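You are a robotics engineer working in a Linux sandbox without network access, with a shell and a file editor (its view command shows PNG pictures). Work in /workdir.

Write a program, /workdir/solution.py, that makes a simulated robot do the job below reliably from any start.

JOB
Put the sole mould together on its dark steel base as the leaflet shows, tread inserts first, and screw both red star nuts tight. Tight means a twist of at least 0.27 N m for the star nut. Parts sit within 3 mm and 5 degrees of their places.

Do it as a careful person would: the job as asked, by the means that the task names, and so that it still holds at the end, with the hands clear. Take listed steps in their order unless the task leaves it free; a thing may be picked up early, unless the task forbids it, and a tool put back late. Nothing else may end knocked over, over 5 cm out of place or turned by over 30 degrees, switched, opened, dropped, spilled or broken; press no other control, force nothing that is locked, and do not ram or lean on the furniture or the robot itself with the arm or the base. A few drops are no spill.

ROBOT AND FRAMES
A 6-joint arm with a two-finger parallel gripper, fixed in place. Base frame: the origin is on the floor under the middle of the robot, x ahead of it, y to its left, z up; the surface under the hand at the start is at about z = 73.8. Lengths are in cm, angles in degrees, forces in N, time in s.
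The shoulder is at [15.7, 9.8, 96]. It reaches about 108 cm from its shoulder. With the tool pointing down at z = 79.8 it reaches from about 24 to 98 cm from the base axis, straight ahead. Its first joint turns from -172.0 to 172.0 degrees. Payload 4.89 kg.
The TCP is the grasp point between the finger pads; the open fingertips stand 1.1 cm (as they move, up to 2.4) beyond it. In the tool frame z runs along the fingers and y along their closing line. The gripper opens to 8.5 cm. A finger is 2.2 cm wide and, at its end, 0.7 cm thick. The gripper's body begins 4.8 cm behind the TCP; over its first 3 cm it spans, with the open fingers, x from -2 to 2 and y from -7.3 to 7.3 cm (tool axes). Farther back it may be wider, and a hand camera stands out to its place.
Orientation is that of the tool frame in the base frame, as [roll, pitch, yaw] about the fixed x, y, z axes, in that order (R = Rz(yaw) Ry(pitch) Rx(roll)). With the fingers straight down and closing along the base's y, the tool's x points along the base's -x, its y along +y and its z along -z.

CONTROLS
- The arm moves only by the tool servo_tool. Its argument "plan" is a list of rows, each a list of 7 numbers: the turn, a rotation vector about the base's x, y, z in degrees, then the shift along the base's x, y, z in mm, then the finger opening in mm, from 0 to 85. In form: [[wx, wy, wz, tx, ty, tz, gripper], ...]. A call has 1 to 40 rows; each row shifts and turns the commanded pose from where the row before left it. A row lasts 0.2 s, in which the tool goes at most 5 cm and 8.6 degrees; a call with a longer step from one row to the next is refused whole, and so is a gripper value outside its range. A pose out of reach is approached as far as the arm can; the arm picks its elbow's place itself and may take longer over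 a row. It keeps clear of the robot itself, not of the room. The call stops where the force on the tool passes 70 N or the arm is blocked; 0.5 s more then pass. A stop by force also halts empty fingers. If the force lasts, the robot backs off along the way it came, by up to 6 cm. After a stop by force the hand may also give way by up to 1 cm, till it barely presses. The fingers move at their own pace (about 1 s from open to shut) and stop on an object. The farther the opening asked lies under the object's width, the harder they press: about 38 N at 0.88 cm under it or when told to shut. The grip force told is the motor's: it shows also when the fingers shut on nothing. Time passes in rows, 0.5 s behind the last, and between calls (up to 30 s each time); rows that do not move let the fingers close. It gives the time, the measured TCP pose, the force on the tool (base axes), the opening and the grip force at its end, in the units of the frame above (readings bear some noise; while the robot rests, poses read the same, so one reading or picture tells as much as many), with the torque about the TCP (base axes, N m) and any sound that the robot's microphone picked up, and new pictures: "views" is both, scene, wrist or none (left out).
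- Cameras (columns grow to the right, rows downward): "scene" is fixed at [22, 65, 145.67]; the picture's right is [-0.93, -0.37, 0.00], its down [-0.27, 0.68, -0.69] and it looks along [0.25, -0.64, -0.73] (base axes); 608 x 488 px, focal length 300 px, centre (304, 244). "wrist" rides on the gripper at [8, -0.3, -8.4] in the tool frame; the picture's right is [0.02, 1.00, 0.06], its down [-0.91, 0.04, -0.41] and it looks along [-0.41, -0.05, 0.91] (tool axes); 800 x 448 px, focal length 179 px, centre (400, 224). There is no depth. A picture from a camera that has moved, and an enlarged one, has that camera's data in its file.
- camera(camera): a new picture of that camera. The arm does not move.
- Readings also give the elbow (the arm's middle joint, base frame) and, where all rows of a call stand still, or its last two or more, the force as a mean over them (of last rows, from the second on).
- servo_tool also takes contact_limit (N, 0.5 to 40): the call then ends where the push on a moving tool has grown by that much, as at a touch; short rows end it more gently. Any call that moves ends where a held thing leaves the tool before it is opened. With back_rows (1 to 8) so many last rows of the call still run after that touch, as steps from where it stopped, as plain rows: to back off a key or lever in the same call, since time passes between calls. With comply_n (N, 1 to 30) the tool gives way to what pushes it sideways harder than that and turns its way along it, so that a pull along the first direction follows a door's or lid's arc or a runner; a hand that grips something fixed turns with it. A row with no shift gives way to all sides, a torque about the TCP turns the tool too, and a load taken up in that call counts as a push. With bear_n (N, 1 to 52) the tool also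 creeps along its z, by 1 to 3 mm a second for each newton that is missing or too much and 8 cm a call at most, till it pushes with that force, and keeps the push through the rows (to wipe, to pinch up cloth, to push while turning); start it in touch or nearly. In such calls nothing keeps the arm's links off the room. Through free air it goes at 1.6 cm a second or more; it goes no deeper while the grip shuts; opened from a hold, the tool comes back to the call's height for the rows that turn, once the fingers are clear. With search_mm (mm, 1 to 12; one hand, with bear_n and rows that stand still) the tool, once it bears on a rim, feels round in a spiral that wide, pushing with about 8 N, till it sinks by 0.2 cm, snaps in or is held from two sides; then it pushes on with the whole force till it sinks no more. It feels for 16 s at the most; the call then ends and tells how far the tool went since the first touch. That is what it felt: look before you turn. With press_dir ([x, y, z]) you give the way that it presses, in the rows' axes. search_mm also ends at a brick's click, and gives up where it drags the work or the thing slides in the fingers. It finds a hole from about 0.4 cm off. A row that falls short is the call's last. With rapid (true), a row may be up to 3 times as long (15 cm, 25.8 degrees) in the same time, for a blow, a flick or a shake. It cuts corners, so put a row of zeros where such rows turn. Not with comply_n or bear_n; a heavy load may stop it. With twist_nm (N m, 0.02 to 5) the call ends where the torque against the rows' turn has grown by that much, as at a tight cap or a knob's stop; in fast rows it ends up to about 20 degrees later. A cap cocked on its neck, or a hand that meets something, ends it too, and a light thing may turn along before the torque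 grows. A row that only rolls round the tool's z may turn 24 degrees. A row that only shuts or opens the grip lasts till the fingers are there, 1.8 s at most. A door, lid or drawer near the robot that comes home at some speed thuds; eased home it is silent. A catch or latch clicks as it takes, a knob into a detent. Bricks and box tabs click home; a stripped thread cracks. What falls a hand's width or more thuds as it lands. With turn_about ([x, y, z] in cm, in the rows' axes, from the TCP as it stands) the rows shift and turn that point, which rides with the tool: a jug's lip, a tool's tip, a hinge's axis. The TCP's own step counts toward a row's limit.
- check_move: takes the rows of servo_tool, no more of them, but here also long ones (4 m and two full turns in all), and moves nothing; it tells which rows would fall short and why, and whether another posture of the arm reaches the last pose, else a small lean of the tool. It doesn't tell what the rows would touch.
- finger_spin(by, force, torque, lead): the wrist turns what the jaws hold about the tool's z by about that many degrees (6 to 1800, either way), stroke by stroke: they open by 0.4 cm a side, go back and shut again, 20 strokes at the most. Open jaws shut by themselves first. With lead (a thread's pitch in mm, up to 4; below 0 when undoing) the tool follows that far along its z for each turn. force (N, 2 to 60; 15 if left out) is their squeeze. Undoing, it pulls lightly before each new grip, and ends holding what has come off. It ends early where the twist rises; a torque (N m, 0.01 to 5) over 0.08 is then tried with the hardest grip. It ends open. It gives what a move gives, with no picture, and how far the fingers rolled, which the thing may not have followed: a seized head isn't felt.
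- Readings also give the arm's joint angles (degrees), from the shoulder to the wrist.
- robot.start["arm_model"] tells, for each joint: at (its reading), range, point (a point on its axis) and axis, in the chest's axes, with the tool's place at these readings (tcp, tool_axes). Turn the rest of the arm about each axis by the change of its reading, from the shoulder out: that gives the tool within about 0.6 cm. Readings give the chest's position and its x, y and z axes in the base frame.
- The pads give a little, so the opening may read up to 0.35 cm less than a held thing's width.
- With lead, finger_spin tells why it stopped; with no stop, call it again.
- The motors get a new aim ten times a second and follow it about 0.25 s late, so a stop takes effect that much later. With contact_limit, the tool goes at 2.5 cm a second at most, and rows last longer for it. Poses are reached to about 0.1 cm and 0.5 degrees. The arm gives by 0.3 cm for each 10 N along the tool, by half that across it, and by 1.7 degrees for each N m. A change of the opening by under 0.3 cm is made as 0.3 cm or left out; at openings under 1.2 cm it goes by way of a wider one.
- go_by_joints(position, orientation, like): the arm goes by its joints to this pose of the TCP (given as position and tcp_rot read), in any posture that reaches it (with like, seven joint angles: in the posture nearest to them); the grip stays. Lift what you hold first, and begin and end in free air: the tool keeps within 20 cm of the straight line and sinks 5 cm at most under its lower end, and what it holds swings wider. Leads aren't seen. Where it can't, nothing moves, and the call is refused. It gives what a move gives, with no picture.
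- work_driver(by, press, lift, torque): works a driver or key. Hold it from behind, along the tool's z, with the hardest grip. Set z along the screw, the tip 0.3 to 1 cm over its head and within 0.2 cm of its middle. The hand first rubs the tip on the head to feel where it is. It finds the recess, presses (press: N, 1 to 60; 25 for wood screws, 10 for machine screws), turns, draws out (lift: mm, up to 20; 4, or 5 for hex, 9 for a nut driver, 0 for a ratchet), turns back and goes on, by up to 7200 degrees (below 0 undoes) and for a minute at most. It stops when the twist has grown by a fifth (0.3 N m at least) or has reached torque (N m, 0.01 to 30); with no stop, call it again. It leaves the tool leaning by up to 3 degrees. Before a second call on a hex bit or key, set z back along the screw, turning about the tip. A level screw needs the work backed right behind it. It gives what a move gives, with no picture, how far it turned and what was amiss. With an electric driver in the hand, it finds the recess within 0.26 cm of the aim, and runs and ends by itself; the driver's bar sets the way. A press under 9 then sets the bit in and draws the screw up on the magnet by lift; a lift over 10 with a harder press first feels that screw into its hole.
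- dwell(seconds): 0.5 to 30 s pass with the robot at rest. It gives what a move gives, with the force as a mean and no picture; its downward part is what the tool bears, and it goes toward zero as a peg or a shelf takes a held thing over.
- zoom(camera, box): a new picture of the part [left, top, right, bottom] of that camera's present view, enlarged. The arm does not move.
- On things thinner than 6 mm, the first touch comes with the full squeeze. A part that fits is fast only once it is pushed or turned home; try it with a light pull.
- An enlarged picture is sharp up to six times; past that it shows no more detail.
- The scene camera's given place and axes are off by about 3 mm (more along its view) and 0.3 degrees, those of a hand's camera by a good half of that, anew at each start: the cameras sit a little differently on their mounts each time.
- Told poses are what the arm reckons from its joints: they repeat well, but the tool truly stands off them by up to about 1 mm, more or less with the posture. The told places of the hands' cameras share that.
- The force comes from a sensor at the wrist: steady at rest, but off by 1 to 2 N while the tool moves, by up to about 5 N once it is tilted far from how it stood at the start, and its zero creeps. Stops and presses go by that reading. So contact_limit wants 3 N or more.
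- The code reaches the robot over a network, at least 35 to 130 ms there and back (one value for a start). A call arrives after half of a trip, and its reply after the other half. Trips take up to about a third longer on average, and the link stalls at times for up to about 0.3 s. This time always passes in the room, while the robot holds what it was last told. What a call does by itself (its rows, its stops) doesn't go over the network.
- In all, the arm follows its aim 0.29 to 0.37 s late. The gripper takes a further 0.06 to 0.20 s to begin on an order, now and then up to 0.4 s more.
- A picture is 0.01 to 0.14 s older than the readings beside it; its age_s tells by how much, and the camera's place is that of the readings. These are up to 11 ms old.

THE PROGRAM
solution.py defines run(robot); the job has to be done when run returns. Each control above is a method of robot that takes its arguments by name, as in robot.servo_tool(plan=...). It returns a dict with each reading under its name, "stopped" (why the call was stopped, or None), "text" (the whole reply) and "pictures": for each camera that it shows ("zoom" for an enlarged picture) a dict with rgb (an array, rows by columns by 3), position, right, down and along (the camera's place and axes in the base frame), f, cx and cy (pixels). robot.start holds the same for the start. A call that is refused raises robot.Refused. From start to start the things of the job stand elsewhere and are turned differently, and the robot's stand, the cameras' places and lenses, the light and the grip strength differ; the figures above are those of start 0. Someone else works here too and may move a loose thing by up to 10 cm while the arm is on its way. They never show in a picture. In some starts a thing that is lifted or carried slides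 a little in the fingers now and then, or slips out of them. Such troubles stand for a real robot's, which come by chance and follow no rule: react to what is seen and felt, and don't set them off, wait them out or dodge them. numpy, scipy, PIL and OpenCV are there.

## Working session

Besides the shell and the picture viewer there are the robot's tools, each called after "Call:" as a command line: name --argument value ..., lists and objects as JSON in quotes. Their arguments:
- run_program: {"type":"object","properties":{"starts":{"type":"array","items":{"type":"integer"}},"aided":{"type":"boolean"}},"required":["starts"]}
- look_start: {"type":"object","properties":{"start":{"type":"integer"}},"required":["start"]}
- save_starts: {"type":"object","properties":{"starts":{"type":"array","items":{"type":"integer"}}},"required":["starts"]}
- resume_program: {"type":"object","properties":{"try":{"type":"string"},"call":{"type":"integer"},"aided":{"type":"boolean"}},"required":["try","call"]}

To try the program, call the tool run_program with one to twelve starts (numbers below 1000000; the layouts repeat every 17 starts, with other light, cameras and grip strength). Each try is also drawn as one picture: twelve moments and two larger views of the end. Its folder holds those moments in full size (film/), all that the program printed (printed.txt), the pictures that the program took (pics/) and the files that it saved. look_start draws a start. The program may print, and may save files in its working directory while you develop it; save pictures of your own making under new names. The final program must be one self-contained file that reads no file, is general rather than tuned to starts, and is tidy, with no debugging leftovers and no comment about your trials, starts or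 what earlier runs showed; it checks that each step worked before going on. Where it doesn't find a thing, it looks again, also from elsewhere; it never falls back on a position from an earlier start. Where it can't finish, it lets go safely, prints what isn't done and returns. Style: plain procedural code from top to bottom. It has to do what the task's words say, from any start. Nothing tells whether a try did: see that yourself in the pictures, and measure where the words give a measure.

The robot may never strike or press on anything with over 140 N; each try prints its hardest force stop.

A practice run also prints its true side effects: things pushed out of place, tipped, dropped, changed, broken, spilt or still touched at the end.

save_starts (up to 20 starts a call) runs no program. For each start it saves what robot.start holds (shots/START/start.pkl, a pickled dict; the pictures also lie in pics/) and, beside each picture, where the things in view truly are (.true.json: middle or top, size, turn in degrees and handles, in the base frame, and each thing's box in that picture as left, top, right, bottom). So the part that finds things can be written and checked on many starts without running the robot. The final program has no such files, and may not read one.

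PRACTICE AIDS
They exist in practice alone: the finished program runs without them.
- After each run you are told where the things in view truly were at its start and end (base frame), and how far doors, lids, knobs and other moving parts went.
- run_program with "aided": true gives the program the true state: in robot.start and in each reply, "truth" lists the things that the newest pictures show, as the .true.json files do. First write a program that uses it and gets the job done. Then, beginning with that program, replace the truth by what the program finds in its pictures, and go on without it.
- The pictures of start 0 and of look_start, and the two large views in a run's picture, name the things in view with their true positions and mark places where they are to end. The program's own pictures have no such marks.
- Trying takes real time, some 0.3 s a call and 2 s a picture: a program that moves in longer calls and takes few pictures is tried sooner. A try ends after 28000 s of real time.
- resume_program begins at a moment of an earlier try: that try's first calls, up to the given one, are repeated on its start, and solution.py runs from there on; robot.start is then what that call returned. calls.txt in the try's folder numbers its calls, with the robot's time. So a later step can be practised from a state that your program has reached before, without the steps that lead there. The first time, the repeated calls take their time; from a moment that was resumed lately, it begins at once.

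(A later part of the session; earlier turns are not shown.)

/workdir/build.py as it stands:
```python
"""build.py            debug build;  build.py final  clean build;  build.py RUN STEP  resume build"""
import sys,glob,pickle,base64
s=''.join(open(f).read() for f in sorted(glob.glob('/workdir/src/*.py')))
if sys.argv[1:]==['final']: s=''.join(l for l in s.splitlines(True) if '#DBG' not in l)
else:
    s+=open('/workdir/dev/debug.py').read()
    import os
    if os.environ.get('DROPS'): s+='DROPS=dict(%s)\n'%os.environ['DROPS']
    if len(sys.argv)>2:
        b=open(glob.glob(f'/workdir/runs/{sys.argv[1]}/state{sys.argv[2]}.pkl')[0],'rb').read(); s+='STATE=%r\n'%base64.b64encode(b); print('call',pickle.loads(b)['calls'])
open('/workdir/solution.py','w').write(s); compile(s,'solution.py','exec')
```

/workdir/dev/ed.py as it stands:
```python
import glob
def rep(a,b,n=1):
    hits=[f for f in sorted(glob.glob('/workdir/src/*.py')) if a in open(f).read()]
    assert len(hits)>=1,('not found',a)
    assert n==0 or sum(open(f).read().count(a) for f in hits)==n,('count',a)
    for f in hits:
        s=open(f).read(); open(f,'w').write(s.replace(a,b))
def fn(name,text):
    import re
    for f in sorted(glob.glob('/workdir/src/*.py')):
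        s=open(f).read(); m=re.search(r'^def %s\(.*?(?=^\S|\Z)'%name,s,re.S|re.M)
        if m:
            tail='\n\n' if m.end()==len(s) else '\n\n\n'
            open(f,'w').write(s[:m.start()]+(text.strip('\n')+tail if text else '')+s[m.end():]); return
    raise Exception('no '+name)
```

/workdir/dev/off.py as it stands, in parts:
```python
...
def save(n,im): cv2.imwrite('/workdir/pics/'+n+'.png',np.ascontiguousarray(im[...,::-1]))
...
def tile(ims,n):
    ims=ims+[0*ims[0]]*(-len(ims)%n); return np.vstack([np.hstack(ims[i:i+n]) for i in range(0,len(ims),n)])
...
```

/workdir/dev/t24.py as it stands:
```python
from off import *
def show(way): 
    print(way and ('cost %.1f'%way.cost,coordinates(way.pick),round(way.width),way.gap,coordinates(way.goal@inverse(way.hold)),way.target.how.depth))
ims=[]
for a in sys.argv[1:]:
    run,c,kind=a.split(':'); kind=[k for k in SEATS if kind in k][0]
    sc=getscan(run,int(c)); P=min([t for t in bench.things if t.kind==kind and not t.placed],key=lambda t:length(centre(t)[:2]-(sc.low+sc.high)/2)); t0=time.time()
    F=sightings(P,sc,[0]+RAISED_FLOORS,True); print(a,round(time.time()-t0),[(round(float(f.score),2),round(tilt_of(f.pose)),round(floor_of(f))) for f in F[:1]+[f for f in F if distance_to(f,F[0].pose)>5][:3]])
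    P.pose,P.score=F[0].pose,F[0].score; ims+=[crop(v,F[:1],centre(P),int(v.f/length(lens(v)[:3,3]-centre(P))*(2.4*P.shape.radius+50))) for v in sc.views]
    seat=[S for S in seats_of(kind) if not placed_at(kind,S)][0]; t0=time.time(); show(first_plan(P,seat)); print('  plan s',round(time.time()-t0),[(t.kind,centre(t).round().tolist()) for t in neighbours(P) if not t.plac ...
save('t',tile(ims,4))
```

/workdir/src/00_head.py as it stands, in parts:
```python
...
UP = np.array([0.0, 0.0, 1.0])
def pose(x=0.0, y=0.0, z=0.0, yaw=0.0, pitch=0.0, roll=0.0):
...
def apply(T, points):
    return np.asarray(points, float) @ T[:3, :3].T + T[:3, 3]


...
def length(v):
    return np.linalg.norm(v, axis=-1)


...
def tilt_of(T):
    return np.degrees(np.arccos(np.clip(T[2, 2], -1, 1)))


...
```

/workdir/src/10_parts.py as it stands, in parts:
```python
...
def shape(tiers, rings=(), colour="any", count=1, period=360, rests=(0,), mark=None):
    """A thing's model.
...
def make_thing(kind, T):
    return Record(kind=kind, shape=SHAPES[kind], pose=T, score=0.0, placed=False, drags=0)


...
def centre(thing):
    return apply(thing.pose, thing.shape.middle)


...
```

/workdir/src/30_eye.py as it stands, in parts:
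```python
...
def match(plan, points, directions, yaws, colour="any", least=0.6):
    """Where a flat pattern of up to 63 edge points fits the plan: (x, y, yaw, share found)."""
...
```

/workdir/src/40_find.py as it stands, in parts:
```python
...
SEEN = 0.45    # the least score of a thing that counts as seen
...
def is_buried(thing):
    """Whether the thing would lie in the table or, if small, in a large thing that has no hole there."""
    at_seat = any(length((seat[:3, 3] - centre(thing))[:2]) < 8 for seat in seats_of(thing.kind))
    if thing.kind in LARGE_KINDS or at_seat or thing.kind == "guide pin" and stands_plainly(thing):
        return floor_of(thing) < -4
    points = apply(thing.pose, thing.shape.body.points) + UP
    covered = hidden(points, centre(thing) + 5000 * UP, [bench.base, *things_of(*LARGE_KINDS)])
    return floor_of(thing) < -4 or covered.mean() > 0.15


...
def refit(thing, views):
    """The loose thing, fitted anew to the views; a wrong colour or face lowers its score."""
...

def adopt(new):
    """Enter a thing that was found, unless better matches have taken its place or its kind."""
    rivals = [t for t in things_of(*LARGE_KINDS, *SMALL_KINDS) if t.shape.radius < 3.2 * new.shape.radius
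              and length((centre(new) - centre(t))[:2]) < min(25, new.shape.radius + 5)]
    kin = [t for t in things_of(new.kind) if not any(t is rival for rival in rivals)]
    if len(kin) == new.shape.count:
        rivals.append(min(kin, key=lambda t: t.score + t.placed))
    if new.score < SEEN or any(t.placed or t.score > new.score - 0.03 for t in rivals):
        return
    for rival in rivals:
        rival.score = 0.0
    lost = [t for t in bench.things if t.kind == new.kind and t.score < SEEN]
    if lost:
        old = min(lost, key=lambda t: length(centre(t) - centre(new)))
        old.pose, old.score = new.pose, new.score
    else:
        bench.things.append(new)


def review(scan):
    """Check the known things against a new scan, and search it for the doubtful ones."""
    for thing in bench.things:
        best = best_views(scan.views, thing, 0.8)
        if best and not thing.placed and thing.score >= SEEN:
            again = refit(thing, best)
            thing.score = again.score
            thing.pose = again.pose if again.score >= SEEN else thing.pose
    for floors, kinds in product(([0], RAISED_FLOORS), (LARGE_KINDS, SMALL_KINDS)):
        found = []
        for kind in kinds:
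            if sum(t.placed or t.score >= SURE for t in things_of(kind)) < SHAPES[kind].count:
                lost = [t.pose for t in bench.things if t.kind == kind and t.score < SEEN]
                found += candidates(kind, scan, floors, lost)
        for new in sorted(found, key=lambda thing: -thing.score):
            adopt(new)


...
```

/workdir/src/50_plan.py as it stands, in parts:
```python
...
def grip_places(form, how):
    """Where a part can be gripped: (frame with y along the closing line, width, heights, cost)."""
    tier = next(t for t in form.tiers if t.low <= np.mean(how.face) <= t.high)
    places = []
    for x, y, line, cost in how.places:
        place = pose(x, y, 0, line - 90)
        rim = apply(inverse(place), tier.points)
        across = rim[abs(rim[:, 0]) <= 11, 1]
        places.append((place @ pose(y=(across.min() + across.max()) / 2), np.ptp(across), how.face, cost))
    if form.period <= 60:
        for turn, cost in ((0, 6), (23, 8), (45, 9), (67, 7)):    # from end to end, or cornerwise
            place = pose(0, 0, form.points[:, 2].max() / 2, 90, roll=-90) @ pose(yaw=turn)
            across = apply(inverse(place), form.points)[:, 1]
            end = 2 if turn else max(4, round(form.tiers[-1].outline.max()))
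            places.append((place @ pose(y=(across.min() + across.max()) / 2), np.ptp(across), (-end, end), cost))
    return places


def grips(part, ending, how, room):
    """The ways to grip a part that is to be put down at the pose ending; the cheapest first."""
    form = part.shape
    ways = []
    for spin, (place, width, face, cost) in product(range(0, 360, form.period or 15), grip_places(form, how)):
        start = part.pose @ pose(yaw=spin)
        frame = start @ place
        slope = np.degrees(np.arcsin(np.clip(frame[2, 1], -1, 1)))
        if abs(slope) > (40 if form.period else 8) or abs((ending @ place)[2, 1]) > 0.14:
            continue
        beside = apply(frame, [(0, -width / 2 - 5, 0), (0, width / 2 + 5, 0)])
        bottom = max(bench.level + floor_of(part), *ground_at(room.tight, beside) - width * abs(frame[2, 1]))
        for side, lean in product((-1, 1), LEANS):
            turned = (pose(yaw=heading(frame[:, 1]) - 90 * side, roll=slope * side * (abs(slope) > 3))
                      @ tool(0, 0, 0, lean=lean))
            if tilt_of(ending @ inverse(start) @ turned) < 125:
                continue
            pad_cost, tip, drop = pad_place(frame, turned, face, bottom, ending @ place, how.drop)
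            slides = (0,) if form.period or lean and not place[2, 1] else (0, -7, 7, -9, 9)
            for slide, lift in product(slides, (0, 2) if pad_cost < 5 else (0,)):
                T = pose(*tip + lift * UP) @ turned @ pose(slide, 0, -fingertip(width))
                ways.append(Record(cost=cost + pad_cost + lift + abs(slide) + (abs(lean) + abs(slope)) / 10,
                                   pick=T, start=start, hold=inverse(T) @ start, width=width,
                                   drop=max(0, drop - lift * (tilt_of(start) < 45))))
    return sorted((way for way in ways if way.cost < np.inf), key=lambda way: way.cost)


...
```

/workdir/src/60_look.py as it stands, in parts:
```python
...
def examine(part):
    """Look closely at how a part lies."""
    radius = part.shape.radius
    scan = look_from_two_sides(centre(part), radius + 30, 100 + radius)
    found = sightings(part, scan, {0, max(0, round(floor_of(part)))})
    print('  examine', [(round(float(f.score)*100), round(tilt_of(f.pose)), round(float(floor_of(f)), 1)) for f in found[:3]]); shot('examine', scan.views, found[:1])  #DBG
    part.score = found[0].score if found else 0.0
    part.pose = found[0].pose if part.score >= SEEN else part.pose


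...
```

```bash
cd /workdir/dev && cat > e.py <<'E'
from ed import *
rep('''        for turn, cost in ((0, 6), (23, 8), (45, 9), (67, 7)):    # from end to end, or cornerwise
''','''        for turn in np.arange(-67.5, 68, 22.5):    # from end to end, or cornerwise
''')
rep('''            end = 2 if turn else max(4, round(form.tiers[-1].outline.max()))
''','''            end, cost = (2, 8) if turn else (max(4, round(form.tiers[-1].outline.max())), 6)
''')
rep('''def adopt(new):''','''def update(thing, seen):
    """Give a thing the pose and score of a match. On its side, the slug looks the same either way round."""
    reverse = thing.kind == "size slug" and abs(seen.pose[2, 2]) < 0.7 and seen.pose[:, 2] @ thing.pose[:, 2] < 0
    if seen.score >= SEEN:
        thing.pose = seen.pose @ pose(z=thing.shape.body.high, pitch=180) if reverse else seen.pose
    thing.score = seen.score


def adopt(new):''')
rep('''        old = min(lost, key=lambda t: length(centre(t) - centre(new)))
        old.pose, old.score = new.pose, new.score
''','''        update(min(lost, key=lambda t: length(centre(t) - centre(new))), new)
''')
rep('''            again = refit(thing, best)
            thing.score = again.score
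            thing.pose = again.pose if again.score >= SEEN else thing.pose
''','''            update(thing, refit(thing, best))
''')
rep('''    part.score = found[0].score if found else 0.0
    part.pose = found[0].pose if part.score >= SEEN else part.pose
''','''    update(part, found[0] if found else make_thing(part.kind, part.pose))
''')
E
python e.py; python t40.py 025_start42:505:vent; python t24.py 025_start42:505:vent 025_start42:521:vent
```

```text
in base [-84.65  72.24 -16.68] axis [-0.29 -0.95  0.05] 0.051044690227513456 0.8807843137254903
base [  0.   0. -12.]
top plate [ 0.  0. 18.]
orange wall [-2.57 37.03  7.  ]
target tilt 0 depth 8 ways 12 stance ok 0
[(-17, 14)]
target tilt 0 depth 0 ways 24 stance ok 0
[(-17, 14)]
target tilt 90 depth 0 ways 314 stance ok 6
[(-17, 14), (5, 17), (28, 21)]
target tilt 180 depth 0 ways 0 stance ok 0
[]
025_start42:505:vent 0 [(0.88, 87, 0), (0.86, 92, 0), (0.83, 91, 0), (0.77, 94, 0)]
('cost 23.0', array([636.9 , 139.96, 767.43,   8.06,  -0.  ,   0.  ]), 17, 6, array([535.32, 311.95, 767.52,  12.21,  -2.66,  -1.61]), 0)
  plan s 8 [('base', [558.0, 51.0, 751.0])]
025_start42:521:vent 0 [(0.87, 90, 1), (0.87, 87, 0), (0.85, 87, 0), (0.57, 86, 1)]
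None
  plan s 30 [('base', [558.0, 51.0, 751.0])]
```

```bash
cd /workdir/dev && cat > e.py <<'E'
from ed import *
rep('''            slides = (0,) if form.period or lean and not place[2, 1] else (0, -7, 7, -9, 9)
''','''            most = 9 + 0.35 * np.ptp(face) * abs(frame[:, 2] @ turned[:, 0]) * (not lean)
            slides = (0,) if form.period or lean and not place[2, 1] else (0, -7, 7, -most, most)
''')
E
python e.py; python t40.py 025_start42:521:vent; python t24.py 025_start42:505:vent 025_start42:521:vent 025_start42:525:vent 025_start42:529:vent 024_start38:358:slug
```

```text
in base [-84.01  73.47 -16.22] axis [ 0.32  0.95 -0.01] 0.7833602836848286 0.8678260869565217
base [  0.   0. -12.]
top plate [ 0.  0. 18.]
orange wall [-2.57 37.03  7.  ]
target tilt 0 depth 8 ways 0 stance ok 0
[]
target tilt 0 depth 0 ways 0 stance ok 0
[]
target tilt 90 depth 0 ways 130 stance ok 0
[(4, 17)]
target tilt 180 depth 0 ways 0 stance ok 0
[]
025_start42:505:vent 0 [(0.88, 87, 0), (0.86, 92, 0), (0.83, 91, 0), (0.77, 94, 0)]
('cost 19.1', array([639.24, 135.13, 768.63, -14.42,  -0.  ,  -0.  ]), 14, 3, array([537.32, 313.56, 768.93,  19.71,  -3.08,  -0.47]), 0)
  plan s 9 [('base', [558.0, 51.0, 751.0])]
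025_start42:521:vent 0 [(0.87, 90, 1), (0.87, 87, 0), (0.85, 87, 0), (0.57, 86, 1)]
None
  plan s 30 [('base', [558.0, 51.0, 751.0])]
025_start42:525:vent 0 [(0.86, 92, 0), (0.86, 89, 0), (0.84, 89, 0), (0.38, 93, 0)]
None
  plan s 30 [('base', [558.0, 51.0, 751.0])]
025_start42:529:vent 0 [(0.88, 88, 0), (0.87, 92, 0), (0.86, 92, 0), (0.78, 93, 0)]
('cost 19.0', array([639.34, 135.05, 768.69, -14.21,  -0.  ,   0.  ]), 14, 3, array([537.66, 313.46, 768.79,  19.71,  -2.38,   0.05]), 0)
  plan s 8 [('base', [558.0, 51.0, 751.0])]
024_start38:358:slug 0 [(0.84, 93, -1), (0.65, 88, 0), (0.46, 0, 0), (0.4, 90, 1)]
('cost 26.7', array([ 617.77, -275.05,  769.79,  -85.56,   -0.  ,   -0.  ]), 20, 3, array([ 626.83, -371.14,  770.57,  -96.72,   -3.46,    0.78]), 0)
  plan s 6 [('base', [596.0, -120.0, 753.0]), ('green wall', [712.0, -197.0, 747.0])]
```

```bash
cd /workdir/dev && cat > e.py <<'E'
from ed import *
rep('''    points = apply(thing.pose, thing.shape.body.points) + UP
''','''    points = apply(thing.pose, (thing.shape.body if tilt_of(thing.pose) < 45 else thing.shape).points) + UP
''')
E
python e.py; python t24.py 025_start42:521:vent 025_start42:525:vent; cd ..; python build.py
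```

```text
025_start42:521:vent 0 [(0.87, 87, 0), (0.57, 90, 1), (0.44, 94, 1), (0.42, 91, 0)]
('cost 19.1', array([639.14, 135.  , 768.91, -14.49,  -0.  ,  -0.  ]), 14, 3, array([537.36, 313.54, 768.92,  19.71,  -3.01,  -0.39]), 0)
  plan s 8 [('base', [558.0, 51.0, 751.0])]
025_start42:525:vent 0 [(0.86, 89, 0), (0.56, 92, 0), (0.53, 91, 0), (0.53, 91, 0)]
('cost 16.8', array([639.36, 135.2 , 768.78, -13.81,   0.  ,   0.  ]), 14, 3, array([538.21, 313.71, 768.47,  19.71,  -0.9 ,  -0.07]), 0)
  plan s 8 [('base', [558.0, 51.0, 751.0])]
```

Call:
run_program --starts '[51,52,53,54,55,56]'

```text
start 51: the program ran to its end; ended at 1289 s after 556 calls; force stops 0; side effects: none; picture: runs/026_start51/film.png
truly, at the start (base frame, cm): toe tread insert middle [72.8, 40.5, 74.2], turned -149.0 degrees; waist tread insert middle [55.5, 34.2, 74.2], turned -34.0 degrees; heel tread insert middle [93.9, 25.7, 74.2], turned 10.0 degrees; copper size slug middle [55.4, -8.9, 74.4], turned 26.0 degrees; green dotted mould wall middle [67.1, 22.8, 74.5], turned -115.0 degrees; orange dotted mould wall middle [71.4, -46.2, 74.5], turned 67.0 degrees; mould top plate middle [53.5, -35.7, 75.0], turned 167.0 degrees; guide pin middle [82.7, 34.2, 76.7], turned 174.0 degrees; guide pin middle [82.2, 29.3, 76.7], turned 174.0 degrees; vent pin middle [88.0, 30.6, 74.8], turned -90.0 degrees; sprue bush middle [92.6, 39.9, 75.4], turned -55.0 degrees; clamp collar middle [49.0, 0.8, 74.2], turned 75.0 degrees; guide pin middle [81.2, -29.9, 76.7], turned 174.0 degrees; guide pin middle [80.7, -34.9, 76.7], turned 174.0 degrees; clamp collar middle [90.0, 35.9, 74.2], turned -80.0 degrees; star nut middle [74.3, 10.6, 74.8], turned 82.0 degrees
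truly, at the end (base frame, cm): green dotted mould wall middle [61.5, -3.3, 76.9], turned -96.0 degrees; orange dotted mould wall middle [67.2, -3.9, 76.9], turned -96.0 degrees; mould top plate middle [64.2, -3.7, 78.8], turned 84.0 degrees; guide pin middle [60.6, 3.8, 76.9], turned 159.0 degrees; guide pin middle [69.4, 2.9, 76.9], turned 160.0 degrees; vent pin middle [64.7, 1.5, 78.6], turned -160.0 degrees; sprue bush middle [64.2, -3.6, 79.5], turned -65.0 degrees; guide pin middle [68.0, -11.0, 76.9], turned 174.0 degrees; guide pin middle [59.2, -10.1, 76.9], turned -171.0 degrees; vent pin middle [63.7, -8.8, 78.6], turned 94.0 degrees; clamp collar middle [63.2, -14.7, 78.8], turned -117.0 degrees; star nut middle [65.4, 7.4, 80.3], turned -179.0 degrees; star nut middle [63.2, -14.7, 80.3], turned -134.0 degrees; mould leaflet middle [90.3, -1.2, 87.0], turned -98.0 degrees
The mould is assembled and both star nuts are tight.
END calls 556 real 1077 cpu 107 MB 272

start 52: the program ran to its end; ended at 1410 s after 616 calls; force stops 2, the hardest at 128 N; side effects: none; picture: runs/026_start52/film.png
truly, at the start (base frame, cm): toe tread insert middle [63.2, 42.6, 74.3], turned -3.0 degrees; waist tread insert middle [34.8, 1.1, 74.3], turned -81.0 degrees; heel tread insert middle [34.9, -6.0, 74.3], turned -172.0 degrees; copper size slug middle [41.7, 34.7, 74.5], turned -145.0 degrees; green dotted mould wall middle [62.6, -40.3, 74.5], turned -97.0 degrees; orange dotted mould wall middle [64.6, 19.7, 74.5], turned -89.0 degrees; mould top plate middle [39.5, -32.0, 75.0], turned -4.0 degrees; guide pin middle [70.4, 29.8, 76.7], turned -178.0 degrees; guide pin middle [70.6, 24.8, 76.7], turned -178.0 degrees; vent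 pin middle [58.2, 22.7, 74.8], turned 54.0 degrees; sprue bush middle [55.4, 17.7, 75.4], turned 127.0 degrees; clamp collar middle [70.2, -10.8, 74.3], turned 156.0 degrees; guide pin middle [78.1, -33.9, 76.7], turned -178.0 degrees; guide pin middle [78.4, -38.9, 76.7], turned -178.0 degrees; vent pin middle [74.7, -33.2, 74.8], turned 119.0 degrees; star nut middle [54.6, 26.9, 74.9], turned 57.0 degrees
truly, at the end (base frame, cm): green dotted mould wall middle [54.7, -10.4, 76.9], turned -88.0 degrees; orange dotted mould wall middle [60.5, -10.1, 76.9], turned -88.0 degrees; mould top plate middle [57.6, -10.3, 78.8], turned -87.0 degrees; guide pin middle [52.9, -3.5, 76.9], turned 138.0 degrees; guide pin middle [61.7, -3.1, 76.9], turned 167.0 degrees; vent pin middle [57.3, -5.1, 78.6], turned -34.0 degrees; sprue bush middle [57.6, -10.3, 79.5], turned 123.0 degrees; guide pin middle [62.3, -17.1, 76.9], turned 167.0 degrees; guide pin middle [53.5, -17.5, 76.9], turned -178.0 degrees; vent pin middle [57.8, -15.5, 78.6], turned 179.0 degrees; clamp collar middle [58.2, -21.4, 78.9], turned -118.0 degrees; star nut middle [58.1, -21.4, 80.4], turned 172.0 degrees; star nut middle [57.1, 0.8, 80.4], turned -126.0 degrees; mould leaflet middle [87.7, -8.3, 87.1], turned -91.0 degrees
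guide pin: it could not be lifted; trying again
The mould is assembled and both star nuts are tight.
END calls 616 real 1192 cpu 149 MB 274

start 53: the program ran to its end; ended at 1428 s after 691 calls; force stops 0; side effects: none; picture: runs/026_start53/film.png
truly, at the start (base frame, cm): toe tread insert middle [35.7, 2.2, 74.9], turned 77.0 degrees; waist tread insert middle [34.9, -12.6, 74.9], turned 132.0 degrees; heel tread insert middle [77.2, 27.9, 74.9], turned 148.0 degrees; copper size slug middle [69.4, -34.7, 75.1], turned 62.0 degrees; green dotted mould wall middle [72.9, -62.2, 75.1], turned 166.0 degrees; orange dotted mould wall middle [68.7, -12.8, 75.1], turned -98.0 degrees; mould top plate middle [42.2, -50.3, 75.6], turned 180.0 degrees; guide pin middle [69.6, 23.4, 77.3], turned 179.0 degrees; guide pin middle [69.5, 18.4, 77.3], turned 179.0 degrees; vent pin middle [77.5, 8.3, 75.4], turned 110.0 degrees; sprue bush middle [58.0, 31.2, 76.0], turned 26.0 degrees; clamp collar middle [59.1, -31.9, 74.9], turned -82.0 degrees; guide pin middle [73.5, -40.6, 77.3], turned 179.0 degrees; guide pin middle [73.5, -45.6, 77.3], turned 179.0 degrees; vent pin middle [66.6, -32.1, 75.4], turned 23.0 degrees; clamp collar middle [63.5, 27.9, 74.9], turned 24.0 degrees
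truly, at the end (base frame, cm): green dotted mould wall middle [51.6, -15.8, 77.5], turned -91.0 degrees; orange dotted mould wall middle [57.3, -15.9, 77.5], turned -91.0 degrees; mould top plate middle [54.4, -15.7, 79.4], turned 88.0 degrees; guide pin middle [50.2, -8.7, 77.5], turned 134.0 degrees; guide pin middle [59.0, -8.9, 77.5], turned 142.0 degrees; vent pin middle [54.3, -20.9, 79.2], turned 33.0 degrees; sprue bush middle [54.5, -15.7, 80.1], turned -45.0 degrees; guide pin middle [58.8, -22.9, 77.5], turned -166.0 degrees; guide pin middle [49.9, -22.7, 77.5], turned 179.0 degrees; vent pin middle [54.6, -10.5, 79.2], turned -9.0 degrees; clamp collar middle [54.3, -26.9, 79.5], turned -35.0 degrees; star nut middle [54.6, -4.7, 80.9], turned 115.0 degrees; star nut middle [54.3, -26.9, 81.0], turned 48.0 degrees; mould leaflet middle [86.6, -19.2, 87.7], turned -91.0 degrees
toe insert: the fingers did not close on it; trying again
vent pin: it is no longer where it was; trying again
The mould is assembled and both star nuts are tight.
END calls 691 real 1189 cpu 109 MB 270

start 54: the program ran to its end; ended at 1392 s after 584 calls; force stops 0; side effects: none; picture: runs/026_start54/film.png
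truly, at the start (base frame, cm): toe tread insert middle [72.4, 42.3, 75.3], turned -23.0 degrees; waist tread insert middle [88.9, 28.6, 75.3], turned 77.0 degrees; heel tread insert middle [46.1, 38.9, 75.3], turned 36.0 degrees; copper size slug middle [68.6, -15.6, 75.5], turned -53.0 degrees; green dotted mould wall middle [61.7, -35.1, 75.5], turned 111.0 degrees; orange dotted mould wall middle [57.7, 24.0, 75.5], turned -76.0 degrees; mould top plate middle [38.1, -34.7, 76.0], turned -114.0 degrees; guide pin middle [71.6, 32.5, 77.7], turned 179.0 degrees; guide pin middle [71.5, 27.5, 77.7], turned 179.0 degrees; vent pin middle [66.7, 35.4, 75.8], turned -73.0 degrees; sprue bush middle [66.5, -3.6, 76.4], turned 55.0 degrees; clamp collar middle [49.7, 29.7, 75.3], turned 109.0 degrees; guide pin middle [75.6, -31.5, 77.7], turned 179.0 degrees; guide pin middle [75.5, -36.5, 77.7], turned 179.0 degrees; vent pin middle [66.4, -47.5, 75.5], turned -160.0 degrees; clamp collar middle [47.2, 4.2, 75.3], turned -15.0 degrees
truly, at the end (base frame, cm): green dotted mould wall middle [53.6, -6.7, 77.9], turned -91.0 degrees; orange dotted mould wall middle [59.4, -6.8, 77.9], turned -91.0 degrees; mould top plate middle [56.4, -6.6, 79.8], turned -91.0 degrees; guide pin middle [52.2, 0.3, 77.9], turned 149.0 degrees; guide pin middle [61.0, 0.2, 77.9], turned 146.0 degrees; vent pin middle [56.5, -1.4, 79.6], turned -163.0 degrees; sprue bush middle [56.4, -6.6, 80.5], turned 55.0 degrees; clamp collar middle [56.3, -17.8, 79.9], turned 74.0 degrees; guide pin middle [60.8, -13.8, 77.9], turned 178.0 degrees; guide pin middle [52.0, -13.7, 77.9], turned 178.0 degrees; vent pin middle [56.4, -11.8, 79.6], turned -125.0 degrees; star nut middle [56.3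, -17.8, 81.4], turned 170.0 degrees; star nut middle [56.6, 4.4, 81.4], turned -63.0 degrees; mould leaflet middle [87.3, 1.2, 88.1], turned -94.0 degrees
The mould is assembled and both star nuts are tight.
END calls 584 real 1214 cpu 161 MB 269

start 55: the program ran to its end; ended at 1267 s after 535 calls; force stops 0; side effects: none; picture: runs/026_start55/film.png
truly, at the start (base frame, cm): toe tread insert middle [48.3, 1.2, 74.5], turned 52.0 degrees; waist tread insert middle [79.0, 39.2, 74.5], turned -7.0 degrees; heel tread insert middle [71.0, 35.1, 74.5], turned -5.0 degrees; copper size slug middle [58.1, -33.0, 74.7], turned 99.0 degrees; green dotted mould wall middle [72.1, -19.8, 74.8], turned -88.0 degrees; orange dotted mould wall middle [43.9, 9.9, 74.8], turned -5.0 degrees; mould top plate middle [38.2, -46.0, 75.3], turned -61.0 degrees; guide pin middle [78.6, 25.5, 77.0], turned 173.0 degrees; guide pin middle [78.0, 20.5, 77.0], turned 173.0 degrees; vent pin middle [73.3, 21.9, 75.1], turned -1.0 degrees; sprue bush middle [56.8, 29.5, 75.7], turned -158.0 degrees; clamp collar middle [67.8, 8.7, 74.5], turned -88.0 degrees; vent pin middle [70.2, -21.4, 76.5], turned 76.0 degrees; clamp collar middle [67.0, 15.1, 74.5], turned 134.0 degrees; star nut middle [52.4, 16.9, 75.1], turned -103.0 degrees; star nut middle [49.5, -16.5, 75.1], turned -141.0 degrees
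truly, at the end (base frame, cm): green dotted mould wall middle [56.8, -11.7, 77.2], turned -96.0 degrees; orange dotted mould wall middle [62.5, -12.3, 77.2], turned -97.0 degrees; mould top plate middle [59.6, -12.1, 79.1], turned -97.0 degrees; guide pin middle [56.0, -4.6, 77.2], turned 142.0 degrees; guide pin middle [64.8, -5.6, 77.2], turned 143.0 degrees; vent pin middle [59.0, -17.2, 78.9], turned -84.0 degrees; sprue bush middle [59.6, -12.0, 79.8], turned 141.0 degrees; guide pin middle [63.2, -19.5, 77.2], turned -162.0 degrees; guide pin middle [54.5, -18.5, 77.2], turned 173.0 degrees; vent pin middle [60.2, -6.9, 78.9], turned 22.0 degrees; clamp collar middle [58.3, -23.1, 79.1], turned 97.0 degrees; star nut middle [58.3, -23.1, 80.6], turned -29.0 degrees; star nut middle [60.9, -1.0, 80.6], turned 20.0 degrees; mould leaflet middle [90.8, -15.7, 87.4], turned -97.0 degrees
The mould is assembled and both star nuts are tight.
END calls 535 real 1077 cpu 114 MB 272

start 56: the program ran to its end; ended at 1246 s after 552 calls; force stops 0; side effects: none; picture: runs/026_start56/film.png
truly, at the start (base frame, cm): toe tread insert middle [69.5, 10.5, 73.5], turned -149.0 degrees; waist tread insert middle [45.3, 10.6, 73.5], turned 42.0 degrees; heel tread insert middle [49.3, 44.1, 73.5], turned -136.0 degrees; copper size slug middle [69.2, 42.9, 73.7], turned 130.0 degrees; green dotted mould wall middle [71.9, -41.3, 73.8], turned 60.0 degrees; orange dotted mould wall middle [51.8, 22.0, 73.8], turned 5.0 degrees; mould top plate middle [52.0, -48.8, 74.3], turned 87.0 degrees; guide pin middle [81.5, 33.5, 76.0], turned 178.0 degrees; guide pin middle [81.3, 28.5, 76.0], turned 178.0 degrees; vent pin middle [72.0, 46.0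, 74.1], turned -104.0 degrees; sprue bush middle [80.1, -6.9, 74.7], turned -107.0 degrees; clamp collar middle [87.7, 22.2, 73.5], turned -173.0 degrees; guide pin middle [83.9, -30.6, 76.0], turned 178.0 degrees; guide pin middle [83.7, -35.6, 76.0], turned 178.0 degrees; vent pin middle [54.3, -28.3, 74.1], turned 150.0 degrees; clamp collar middle [44.9, -9.0, 73.5], turned -77.0 degrees
truly, at the end (base frame, cm): green dotted mould wall middle [62.5, -5.2, 76.2], turned -92.0 degrees; orange dotted mould wall middle [68.3, -5.4, 76.2], turned -92.0 degrees; mould top plate middle [65.4, -5.3, 78.1], turned 88.0 degrees; guide pin middle [61.3, 1.8, 76.2], turned 146.0 degrees; guide pin middle [70.1, 1.5, 76.2], turned 150.0 degrees; vent pin middle [65.2, -10.5, 77.9], turned 148.0 degrees; sprue bush middle [65.4, -5.3, 78.8], turned -117.0 degrees; clamp collar middle [65.0, -16.4, 78.1], turned 170.0 degrees; guide pin middle [69.6, -12.5, 76.2], turned -168.0 degrees; guide pin middle [60.7, -12.2, 76.2], turned 135.0 degrees; vent pin middle [65.6, -0.2, 77.9], turned 117.0 degrees; star nut middle [65.0, -16.4, 79.6], turned 170.0 degrees; star nut middle [65.9, 5.8, 79.6], turned 122.0 degrees; mould leaflet middle [95.4, -2.6, 86.4], turned -88.0 degrees
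The mould is assembled and both star nuts are tight.
END calls 552 real 1068 cpu 111 MB 274
```

```bash
cd /workdir && grep -n "!!" runs/026_start52/log.txt | cut -c1-200; grep -n -B8 -A25 "could not be lifted" runs/026_start52/log.txt | sed 's/  */ /g' | cut -c1-220; head -3 runs/026_start52/calls.txt; grep -i -n "force\|stop" runs/026_start52/calls.txt | head; grep -n "spin\|search" runs/026_start52/log.txt | cut -c1-330
```

```text
80- down [616.2 -31.3] 0.3 [-0.2, -0.2, -0.2] [0.02, -0.13, 0.01] None 384.9
81- after 0.98 [-0.05 0.24 0. ] [ 0. -0. 0.07]
82-== step 5 calls 192 real 396 cpu 103 MB 274
83-guide pin t 388.1 calls 192 at [ 781.41 -340.08 767.89] tilt 0 cost 2.3 pick [ 781.41 -340.08 795.44 -12.41 -0. 0. ] gaps 6 6 put [ 622.84 -171.47 797.75 -27.43 -0. 0. ] depth 18
84- close look 0.99 [-0.07 0.33 0.07] [-0. 0. 0.03]
85- at pick [ 0.45 -0.05 -0.1 ] [ 0.27 -0.16 -0.09] [-0.3, -0.3, 0.2]
86- gripped 12.0 of 12.0 68.3 [-0.6, -0.4, 0.2]
87- set down False 2.8000000000000003 [ 780.8 -339.5 824.6] 403.7 201
88:guide pin: it could not be lifted; trying again
89- scan c208 [ 781.31 -339.47] r 121
90- scan c212 [ 781.09 -339.43] r 36
91- examine [(99, 0, 3.7), (96, 0, 3.7)]
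92-guide pin t 420.6 calls 212 at [ 781.22 -339.54 767.87] tilt 0 cost 2.3 pick [ 781.23 -339.54 795.42 -12.49 -0. 0. ] gaps 6 6 put [ 622.84 -171.47 797.75 -27.43 -0.01 -0. ] depth 18
93- close look 0.99 [ 0.38 -0.05 0.08] [-0. 0. 0.1]
94- at pick [ 0.07 0.28 -0.4 ] [0.22 0.05 0.09] [-0.6, -0.1, 0.5]
95- gripped 11.5 of 12.0 76.5 [-0.3, 0.0, 0.6]
96- lifted 11.5 [-0.9, 0.2, -0.6] [-0.02, -0.15, 0.0]
97- hold 0.94 [ 0.03 0.2 -0.07] [-0.11 -0.11 0. ] 11.5
98- over [ 622.76 -171.59] [-0.06 -0.01 20.32] [-0.12 0.17 0. ] drop 0 [-0.4, 0.0, -0.4] 442.8
99- down [ 623.1 -171.7] -0.2 [-0.3, -0.3, 1.1] [0.04, -0.07, 0.02] None 445.9
100- after 1.0 [ 0.13 -0.32 0. ] [ 0. -0. -0.46]
101-== step 6 calls 229 real 438 cpu 107 MB 274
102-guide pin t 449.2 calls 229 at [703.62 297.72 768.06] tilt 0 cost 2.2 pick [703.62 297.72 795.61 17.23 0. 0. ] gaps 6 6 put [528.64 -35.56 797.75 -27.43 -0. -0. ] depth 18
103- close look 1.0 [ 0.16 -0.18 0.08] [0. 0. 0.11]
104- at pick [ 0.07 -0.65 -0.61] [-0.38 -0.12 -0.23] [-0.3, -0.5, 0.4]
105- gripped 12.0 of 12.0 84.6 [-0.4, -0.4, 0.6]
106- lifted 12.0 [-0.3, -0.5, -1.1] [0.08, -0.05, 0.0]
107- hold 0.97 [-0.07 0.03 -0.26] [-0.15 0.25 0. ] 12.0
108- over [528.44 -35.4 ] [ 0.16 -0.5 20.11] [-0.29 -0.02 -0. ] drop 0 [-0.5, 0.0, -0.2] 476.9
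109- down [529.2 -35.3] 0.1 [-0.2, -0.2, 2.7] [0.07, -0.01, 0.02] None 480.1
110- after 0.99 [0.77 0.01 0. ] [ 0. -0. -0.43]
111-== step 7 calls 250 real 462 cpu 108 MB 274
112-guide pin t 484.0 calls 250 at [ 783.78 -389.84 768.04] tilt 0 cost 2.2 pick [ 783.78 -389.84 795.59 -42.23 -0. 0. ] gaps 6 6 put [ 534.93 -175.42 797.75 -42.43 0. -0. ] depth 18
113- close look 1.0 [-0.47 0.13 0.05] [-0. 0. 0.12]
1 2.5 s servo_tool
2 2.6 s zoom
3 8.2 s servo_tool
270:  search [0.4  0.22 8.01] [-0.3, -1.2, 1.4] [-0.05, -0.06, 0.0] 958.0 ['the tool went since the first touch: [-0.01, 0.0, 0.0]', 'stops so far: 2, the hardest at 128 N', 'stopped in row 3: it sank and bears again, or is held from two sides; the commanded pose is now the measured one']
271:  spin -2.8999999999999773 1018.3 54.1 [0.07, -0.04, 0.0] ['stops so far: 2, the hardest at 128 N', 'fingers rolled: 890.0', 'strokes: 6']
272:  spin -1.7000000000000455 1088.3 53.6 [0.06, -0.06, 0.02] ['stops so far: 2, the hardest at 128 N', 'fingers rolled: 790.0', 'strokes: 6']
285:  search [-0.16  0.    8.2 ] [-1.2, 0.2, 2.3] [-0.03, -0.15, -0.01] 1130.7 ['the tool went since the first touch: [0.0, 0.0, 0.0]', 'stops so far: 2, the hardest at 128 N', 'stopped in row 3: it sank and bears again, or is held from two sides; the commanded pose is now the measured one']
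286:  spin -3.6000000000000227 1202.5 54.1 [0.0, -0.03, 0.02] ['stops so far: 2, the hardest at 128 N', 'fingers rolled: 1030.0', 'strokes: 7']
287:  spin -1.3000000000000682 1258.0 54.1 [-0.02, -0.06, 0.0] ['stops so far: 2, the hardest at 128 N', 'fingers rolled: 650.0', 'strokes: 5']
299:  spin -0.0656221030233155 1322.0 58.0 [0.07, -0.09, 0.01] ['stops so far: 2, the hardest at 128 N', 'fingers rolled: 364.0', 'strokes: 5', 'stopped: the twist at the wrist rose to the torque asked for']
301:  spin 0.2829285121650855 1367.7 58.9 [-0.06, -0.09, 0.01] ['stops so far: 2, the hardest at 128 N', 'fingers rolled: 286.0', 'strokes: 4', 'stopped: the twist at the wrist rose to the torque asked for']
303:  spin 0.5843871673023386 1398.4 58.0 [0.04, -0.11, 0.04] ['stops so far: 2, the hardest at 128 N', 'fingers rolled: 0.0', 'strokes: 2', 'stopped: the twist at the wrist rose to the torque asked for']
```

```bash
cd /workdir && sed -n 1,270p runs/026_start52/log.txt | grep -n "stopped\|touched\|dragged\|drag \|twist\|  at pick" | sed 's/  */ /g' | cut -c1-170; ls runs/026_start52 | grep -v "^d[0-9]\|^state"; grep -l "stops so far" runs/0[12]*/log.txt
```

```text
7: at pick [0.11 0.04 0.28] [ 0.21 -0.07 0.17] [-0.7, -0.8, 0.1]
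17:drag heel insert t 116.6 calls 60 [346.26 -61.34 742.9 ] [341.08 -56.99 772.5 -40. 10. -0. ] [ 84.26 -70.71 0. ]
19: touched False [ 0.57 0.12 -7.74] [-0.4, 0.0, 0.7]
23:drag heel insert t 157.7 calls 76 [ 297.49 -108.54 742.24] [ 291.76 -104.96 771.98 -32. 10. 0. ] [110. 0. 0.]
25: touched True [ 0.09 -0.57 0.01] [-0.5, -0.2, 0.6]
26: dragged [ 3.69 -0.67 0.11] [-0.4, -1.0, -0.1] stopped in row 6: the force on the tool passed its limit at 119 N (the readings are from after the stop); the commanded 
30:drag heel insert t 196.1 calls 95 [ 297.46 -108.94 742.15] [ 291.73 -105.35 771.95 -32. 10. 0. ] [110. 0. 0.]
32: touched True [ 0.1 -0.21 -0.34] [-0.7, 0.3, 3.0]
33: dragged [ 4.9 -0.41 -0.14] [0.5, 0.7, 4.4] stopped in row 6: the force on the tool passed its limit at 128 N (the readings are from after the stop); the commanded pos
39: at pick [-0.81 -0.61 0.13] [ 0.15 0.32 -0.08] [-0.3, -0.5, 0.0]
51: at pick [-0.49 -0.05 -0.16] [-0.22 -0.39 -0.06] [-0.1, -0.2, 0.7]
63: at pick [0.18 0.09 0.07] [ 0.09 0.05 -0.29] [-0.2, 0.2, 0.6]
75: at pick [-0.01 0.11 0.09] [ 0.29 0.11 -0.25] [-0.4, -0.2, 0.5]
85: at pick [ 0.45 -0.05 -0.1 ] [ 0.27 -0.16 -0.09] [-0.3, -0.3, 0.2]
94: at pick [ 0.07 0.28 -0.4 ] [0.22 0.05 0.09] [-0.6, -0.1, 0.5]
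104: at pick [ 0.07 -0.65 -0.61] [-0.38 -0.12 -0.23] [-0.3, -0.5, 0.4]
114: at pick [0.28 0.3 0.44] [-0.01 0.14 -0.07] [-0.5, -0.4, 0.2]
131:drag orange wall t 521.7 calls 273 [654.4 199.1 744.81] [654.4 199.1 775.27 8. 0. 0. ] [-11.97 -32.89 0. ]
133: touched True [0.16 0.25 0.73] [0.1, -0.2, 1.3]
134: dragged [ -9.84 -31.75 0.83] [0.7, 3.0, 20.0] None
140: at pick [-0.23 -0.03 0.21] [0.4 0.31 0.08] [-0.7, -0.1, 0.0]
152: at pick [-0.26 -0.33 -0.19] [-0.2 -0.07 -0.06] [-0.2, -0.7, 0.6]
177: at pick [-0.14 0.06 -0.01] [-0.17 0.51 -0.08] [-0.9, -0.2, 0.1]
191: at pick [ 0.56 -0.12 -0.15] [-0.01 0.41 -0.07] [-0.4, -0.3, 0.2]
205: at pick [-0.4 0.13 0.34] [-0.31 -0.02 -0.1 ] [-0.6, -0.2, 0.4]
217: at pick [ 0.16 0.5 -0.03] [-0.1 0.1 0.09] [-0.6, -0.1, 0.2]
222: down [ 576.4 -103.5] 11.7 [0.2, -0.2, -1.2] [-0.05, -0.14, 0.01] stopped in row 9: the force on the tool 817.9
223: twist 25
233: at pick [-0.12 0.16 0.07] [-0.1 0.03 0.05] [-0.5, 0.2, 0.4]
245: at pick [ 0.14 -0.12 -0.24] [ 0.03 -0.1 0.41] [-0.7, -0.4, 0.0]
264: at pick [-0.12 0.5 0.16] [0.27 0.24 0.19] [-0.4, -0.1, 0.4]
269: down [571.4 7.5] 8.1 [-0.1, 0.1, 0.8] [-0.05, -0.08, -0.01] stopped in row 4: the force on the tool 945.6
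270: search [0.4 0.22 8.01] [-0.3, -1.2, 1.4] [-0.05, -0.06, 0.0] 958.0 ['the tool went since the first touch: [-0.01, 0.0, 0.0]', 'stops so far: 2, the hardest at 128 N'
calls.txt
film
film.png
log.txt
pics
printed.txt
solution.py
runs/020_start20/log.txt
runs/020_start26/log.txt
runs/026_start52/log.txt
```

```bash
cd /workdir && sed -n 14,42p runs/026_start52/log.txt | sed 's/  */ /g' | cut -c1-200; ls runs/026_start52 | grep "^d0[01].*jpg" | head -20; grep -h -A3 "^drag" runs/02[0-6]*/log.txt | grep "^drag\|dragged\|touched F" | sed 's/  */ /g; s/t [0-9.]* calls [0-9]*//' | cut -c1-130 | paste - - | head -50; cd dev; python - <<'E'
from off import *
fs=sorted(glob.glob('../runs/026_start52/d0*heel*.jpg'))[:9]
save('t',tile([cv2.resize(cv2.imread(f)[...,::-1],(533,298),interpolation=cv2.INTER_AREA) for f in fs],3))
E
```

```text
 scan c60 [ 574.89 -108.84] r 71
 examine [(79, 1, 23.5), (77, 0, 24.1), (77, 0, 24.1)]
== step 1 calls 60 real 174 cpu 50 MB 274
drag heel insert t 116.6 calls 60 [346.26 -61.34 742.9 ] [341.08 -56.99 772.5 -40. 10. -0. ] [ 84.26 -70.71 0. ]
 close look 0.78 [ 0.32 -0.06 0.04] [-0. 0. -0.31]
 touched False [ 0.57 0.12 -7.74] [-0.4, 0.0, 0.7]
 scan c72 [346.58 -61.39] r 148
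 scan c76 [ 297.41 -108.91] r 63
 examine [(79, 0, -0.5), (78, 0, -0.4), (78, 0, -0.3)]
drag heel insert t 157.7 calls 76 [ 297.49 -108.54 742.24] [ 291.76 -104.96 771.98 -32. 10. 0. ] [110. 0. 0.]
 close look 0.83 [-0.35 -0.26 0.67] [ 0.27 0.18 -0.26]
 touched True [ 0.09 -0.57 0.01] [-0.5, -0.2, 0.6]
 dragged [ 3.69 -0.67 0.11] [-0.4, -1.0, -0.1] stopped in row 6: the force on the tool passed its limit at 119 N (the readings are from after the stop); the commanded pose is now the measured one
 scan c91 [ 407.14 -108.8 ] r 148
 scan c95 [ 297.41 -109.35] r 63
 examine [(78, 0, -0.6), (78, 0, -0.5), (78, 0, -0.3)]
drag heel insert t 196.1 calls 95 [ 297.46 -108.94 742.15] [ 291.73 -105.35 771.95 -32. 10. 0. ] [110. 0. 0.]
 close look 0.85 [-0.25 0.28 0.74] [0.42 0.24 0.07]
 touched True [ 0.1 -0.21 -0.34] [-0.7, 0.3, 3.0]
 dragged [ 4.9 -0.41 -0.14] [0.5, 0.7, 4.4] stopped in row 6: the force on the tool passed its limit at 128 N (the readings are from after the stop); the commanded pose is now the measured one
 scan c109 [ 407.21 -108.65] r 148
 scan c113 [ 297.91 -109.71] r 63
 examine [(77, 0, -0.7), (77, 0, -0.7), (77, 1, -1.3)]
heel insert t 233.8 calls 113 at [ 298.17 -109.19 741.83] tilt 0 cost 12.0 pick [ 292.02 -109.8 763.55 6.43 20. -0. ] gaps 6 6 put [573.51 -58.27 788.27 92.57 20. -0. ] depth 8
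 close look 0.95 [-0.11 0.27 0.25] [0. 0. 0.48]
 at pick [-0.81 -0.61 0.13] [ 0.15 0.32 -0.08] [-0.3, -0.5, 0.0]
 gripped 44.4 of 43.3 89.8 [-1.1, -1.1, 0.5]
 lifted 44.4 [-0.2, -0.7, -2.2] [0.07, 0.06, -0.03]
 hold 0.99 [ 0.62 0.24 -0.73] [ 0.01 -1.89 -0.36] 44.4
d000_pick_waistinsert.jpg
d001_hold_waistinsert.jpg
d002_after_waistinsert.jpg
d003_examine_waistinsert.jpg
d004_examine_waistinsert.jpg
d005_pick_heelinsert.jpg
d006_examine_heelinsert.jpg
d007_examine_heelinsert.jpg
d008_pick_heelinsert.jpg
d009_examine_heelinsert.jpg
d010_examine_heelinsert.jpg
d011_pick_heelinsert.jpg
d012_examine_heelinsert.jpg
d013_examine_heelinsert.jpg
d014_pick_heelinsert.jpg
d015_hold_heelinsert.jpg
d016_after_heelinsert.jpg
d017_examine_heelinsert.jpg
d018_examine_heelinsert.jpg
d019_pick_toeinsert.jpg
drag waist insert  [889.96 288. 752.68] [890.04 285.69 782.98 -88. -20. -0. ] [-65.78 23.94 0. ]	 dragged [-61.64 24.21 -2.78] [2.4, -1.4, 20.0] None
drag toe insert  [697.65 107.67 734.99] [697.65 107.67 762.79 -0. -0. 0. ] [ 0. 70. 0.]	 dragged [ 3.25 69.43 0.41] [-0.8, -3.2, 20.4] None
drag waist insert  [879.33 509.48 734.67] [881.44 510.42 764.97 24. -20. 0. ] [ 19.1 -108.33 0. ]	 dragged [ 19.96 -106.52 -3.07] [-1.8, 2.7, 19.9] None
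drag waist insert  [983.82 430.99 734.5 ] [981.82 430.09 764.8 24. -30. -0. ] [-84.26 -70.71 0. ]	drag waist insert  [984.05 431.04 734.49] [982.19 429.87 764.8 32. -30. 0. ] [-95.26 -55. 0. ]
drag waist insert  [890. 287.99 752.76] [890.08 285.67 783.06 -88. -20. -0. ] [-65.78 23.94 0. ]	 dragged [-62.58 23.73 -3.06] [2.2, -1.8, 19.8] None
drag toe insert  [697.42 108.51 735.61] [697.42 108.51 763.41 -0. -0. 0. ] [ 0. 70. 0.]	 dragged [ 1.28 69.29 -0.41] [-0.9, -3.3, 19.2] None
drag waist insert  [879.19 509.49 734.93] [881.3 510.44 765.23 24. -20. 0. ] [ 19.1 -108.33 0. ]	drag waist insert  [872.92 570.36 734.25] [872.54 568.2 764.56 80. -30. 0. ] [ 19.1 -108.33 0. ]
drag waist insert  [872.93 570.33 734.93] [872.55 568.17 765.25 80. -30. 0. ] [ 19.1 -108.33 0. ]	drag waist insert  [879.28 509.42 734.69] [881.39 510.36 764.99 24. -20. 0. ] [ 19.1 -108.33 0. ]
 dragged [ 20.9 -105.5 -2.66] [-0.5, 2.5, 19.2] None	drag waist insert  [859.12 281.22 744.11] [860.67 279.5 774.41 -48. -20. -0. ] [-17.5 30.31 0. ]
 dragged [-15.01 29.84 -5.02] [0.9, -3.7, 15.4] None	drag waist insert  [848.21 305.91 744.19] [848.21 305.91 772.14 48. -0. 0. ] [-6.08 34.47 0. ]
 dragged [-4.05 33.94 0.54] [1.2, -3.8, 21.2] None	drag toe insert  [356.01 19.7 748.22] [349.83 22.45 777.58 -24. 10. 0. ] [ 37.62 -103.37 0. ]
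 dragged [ 38.06 -100.96 0.48] [-2.8, 7.0, 19.3] None	drag green wall  [ 732.31 -614.4 751.11] [ 732.31 -614.4 781.57 -48. 0. 0. ] [-103.37 -37.62 0. ]
 dragged [-101.55 -38.95 1.18] [1.7, 0.0, 19.6] None	drag waist insert  [890.05 287.95 752.8 ] [890.13 285.64 783.1 -88. -20. -0. ] [-65.78 23.94 0. ]
 dragged [-62.29 23.92 -3.25] [2.3, -1.6, 19.8] None	drag heel insert  [942.27 257.46 742.12] [941.31 259.43 772.28 -64. -30. 0. ] [-6.08 34.47 0. ]
 dragged [-3.95 34.11 -0.68] [-1.3, -2.3, 19.5] None	drag heel insert  [346.33 -61.2 742.92] [341.15 -56.86 772.28 -40. 10. -0. ] [ 84.26 -70.71 0. ]
 dragged [ 85.17 -70.38 -0.2 ] [-2.0, 2.4, 19.8] None	drag orange wall  [655.52 199.91 745.1 ] [655.52 199.91 775.57 8. 0. 0. ] [-17.5 -30.31 0. ]
 dragged [-15.04 -28.27 0.41] [2.5, 4.9, 19.4] None	drag toe insert  [ 944.2 -206.16 754.39] [ 949.38 -201.82 783.75 40. -10. 0. ] [ -6.08 -34.47 0. ]
 dragged [ -3.96 -33.24 0.34] [0.2, 4.5, 19.9] None	drag orange wall  [645.07 386.62 745.85] [645.07 386.62 776.31 24. -0. 0. ] [-65.78 -23.94 0. ]
 dragged [-63.3 -23.46 0.51] [3.4, 1.1, 19.7] None	drag waist insert  [859.19 281.31 744.11] [860.74 279.59 774.41 -48. -20. -0. ] [-17.5 30.31 0. ]
 dragged [-14.88 30.15 -4.79] [4.1, -2.2, 17.3] None	drag waist insert  [848.18 306.86 743.92] [848.18 306.86 771.87 40. -0. 0. ] [-6.08 34.47 0. ]
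 dragged [-3.89 32.55 0.81] [1.8, -6.6, 20.3] None	drag heel insert  [346.42 -61.15 742.7 ] [341.24 -56.8 772.3 -40. 10. -0. ] [ 84.26 -70.71 0. ]
 dragged [ 85.01 -70.14 0.1 ] [-3.7, 2.9, 20.6] None	drag orange wall  [654.53 199.37 745.29] [654.53 199.37 775.77 8. 0. 0. ] [-11.97 -32.89 0. ]
 dragged [ -9.93 -30.49 0.67] [2.1, 4.8, 19.3] None	drag orange wall  [645.57 386.94 745.69] [645.57 386.94 776.14 24. -0. 0. ] [-68.94 -12.16 0. ]
 dragged [-65.79 -11.05 0.82] [5.4, 1.0, 19.6] None	drag heel insert  [941.75 257.52 742.58] [940.79 259.49 772.99 -64. -30. 0. ] [-6.08 34.47 0. ]
 dragged [-4.91 34.55 -0.4 ] [2.2, -1.4, 19.4] None	drag heel insert  [346.26 -61.34 742.9 ] [341.08 -56.99 772.5 -40. 10. -0. ] [ 84.26 -70.71 0. ]
 touched False [ 0.57 0.12 -7.74] [-0.4, 0.0, 0.7]	drag heel insert  [ 297.49 -108.54 742.24] [ 291.76 -104.96 771.98 -32. 10. 0. ] [110. 0. 0.]
 dragged [ 3.69 -0.67 0.11] [-0.4, -1.0, -0.1] stopped in row 6: the force on the tool passed its limit at 119 N (the readings are	drag heel insert  [ 297.46 -108.94 742.15] [ 291.73 -105.35 771.95 -32. 10. 0. ] [110. 0. 0.]
 dragged [ 4.9 -0.41 -0.14] [0.5, 0.7, 4.4] stopped in row 6: the force on the tool passed its limit at 128 N (the readings are fr	drag orange wall  [654.4 199.1 744.81] [654.4 199.1 775.27 8. 0. 0. ] [-11.97 -32.89 0. ]
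 dragged [ -9.84 -31.75 0.83] [0.7, 3.0, 20.0] None	drag toe insert  [356.47 18.53 748.7 ] [356.47 18.53 776.75 -24. -0. 0. ] [ 37.62 -103.37 0. ]
 dragged [ 38.13 -101.32 0.09] [-2.7, 6.1, 19.9] None	drag toe insert  [354.38 -27.15 748.28] [348.64 -23.56 777.88 -32. 10. 0. ] [ 37.62 -103.37 0. ]
 dragged [ 38.68 -103.01 0.34] [-2.6, 3.4, 22.0] None	drag green wall  [ 733.34 -614.32 751.54] [ 733.34 -614.32 782. -48. 0. 0. ] [-103.37 -37.62 0. ]
 dragged [-100.8 -38.85 0.48] [2.5, 1.5, 21.0] None	drag waist insert  [890.63 287.25 753.22] [890.71 284.94 783.52 -88. -20. -0. ] [-65.78 23.94 0. ]
 dragged [-62.39 24.84 -4.15] [4.1, -1.0, 20.6] None	drag toe insert  [698.3 106.58 734.56] [698.3 106.58 762.61 -0. -0. 0. ] [ 0. 70. 0.]
 dragged [ 2.26 67.05 0.36] [-0.1, -9.5, 21.1] None	
```

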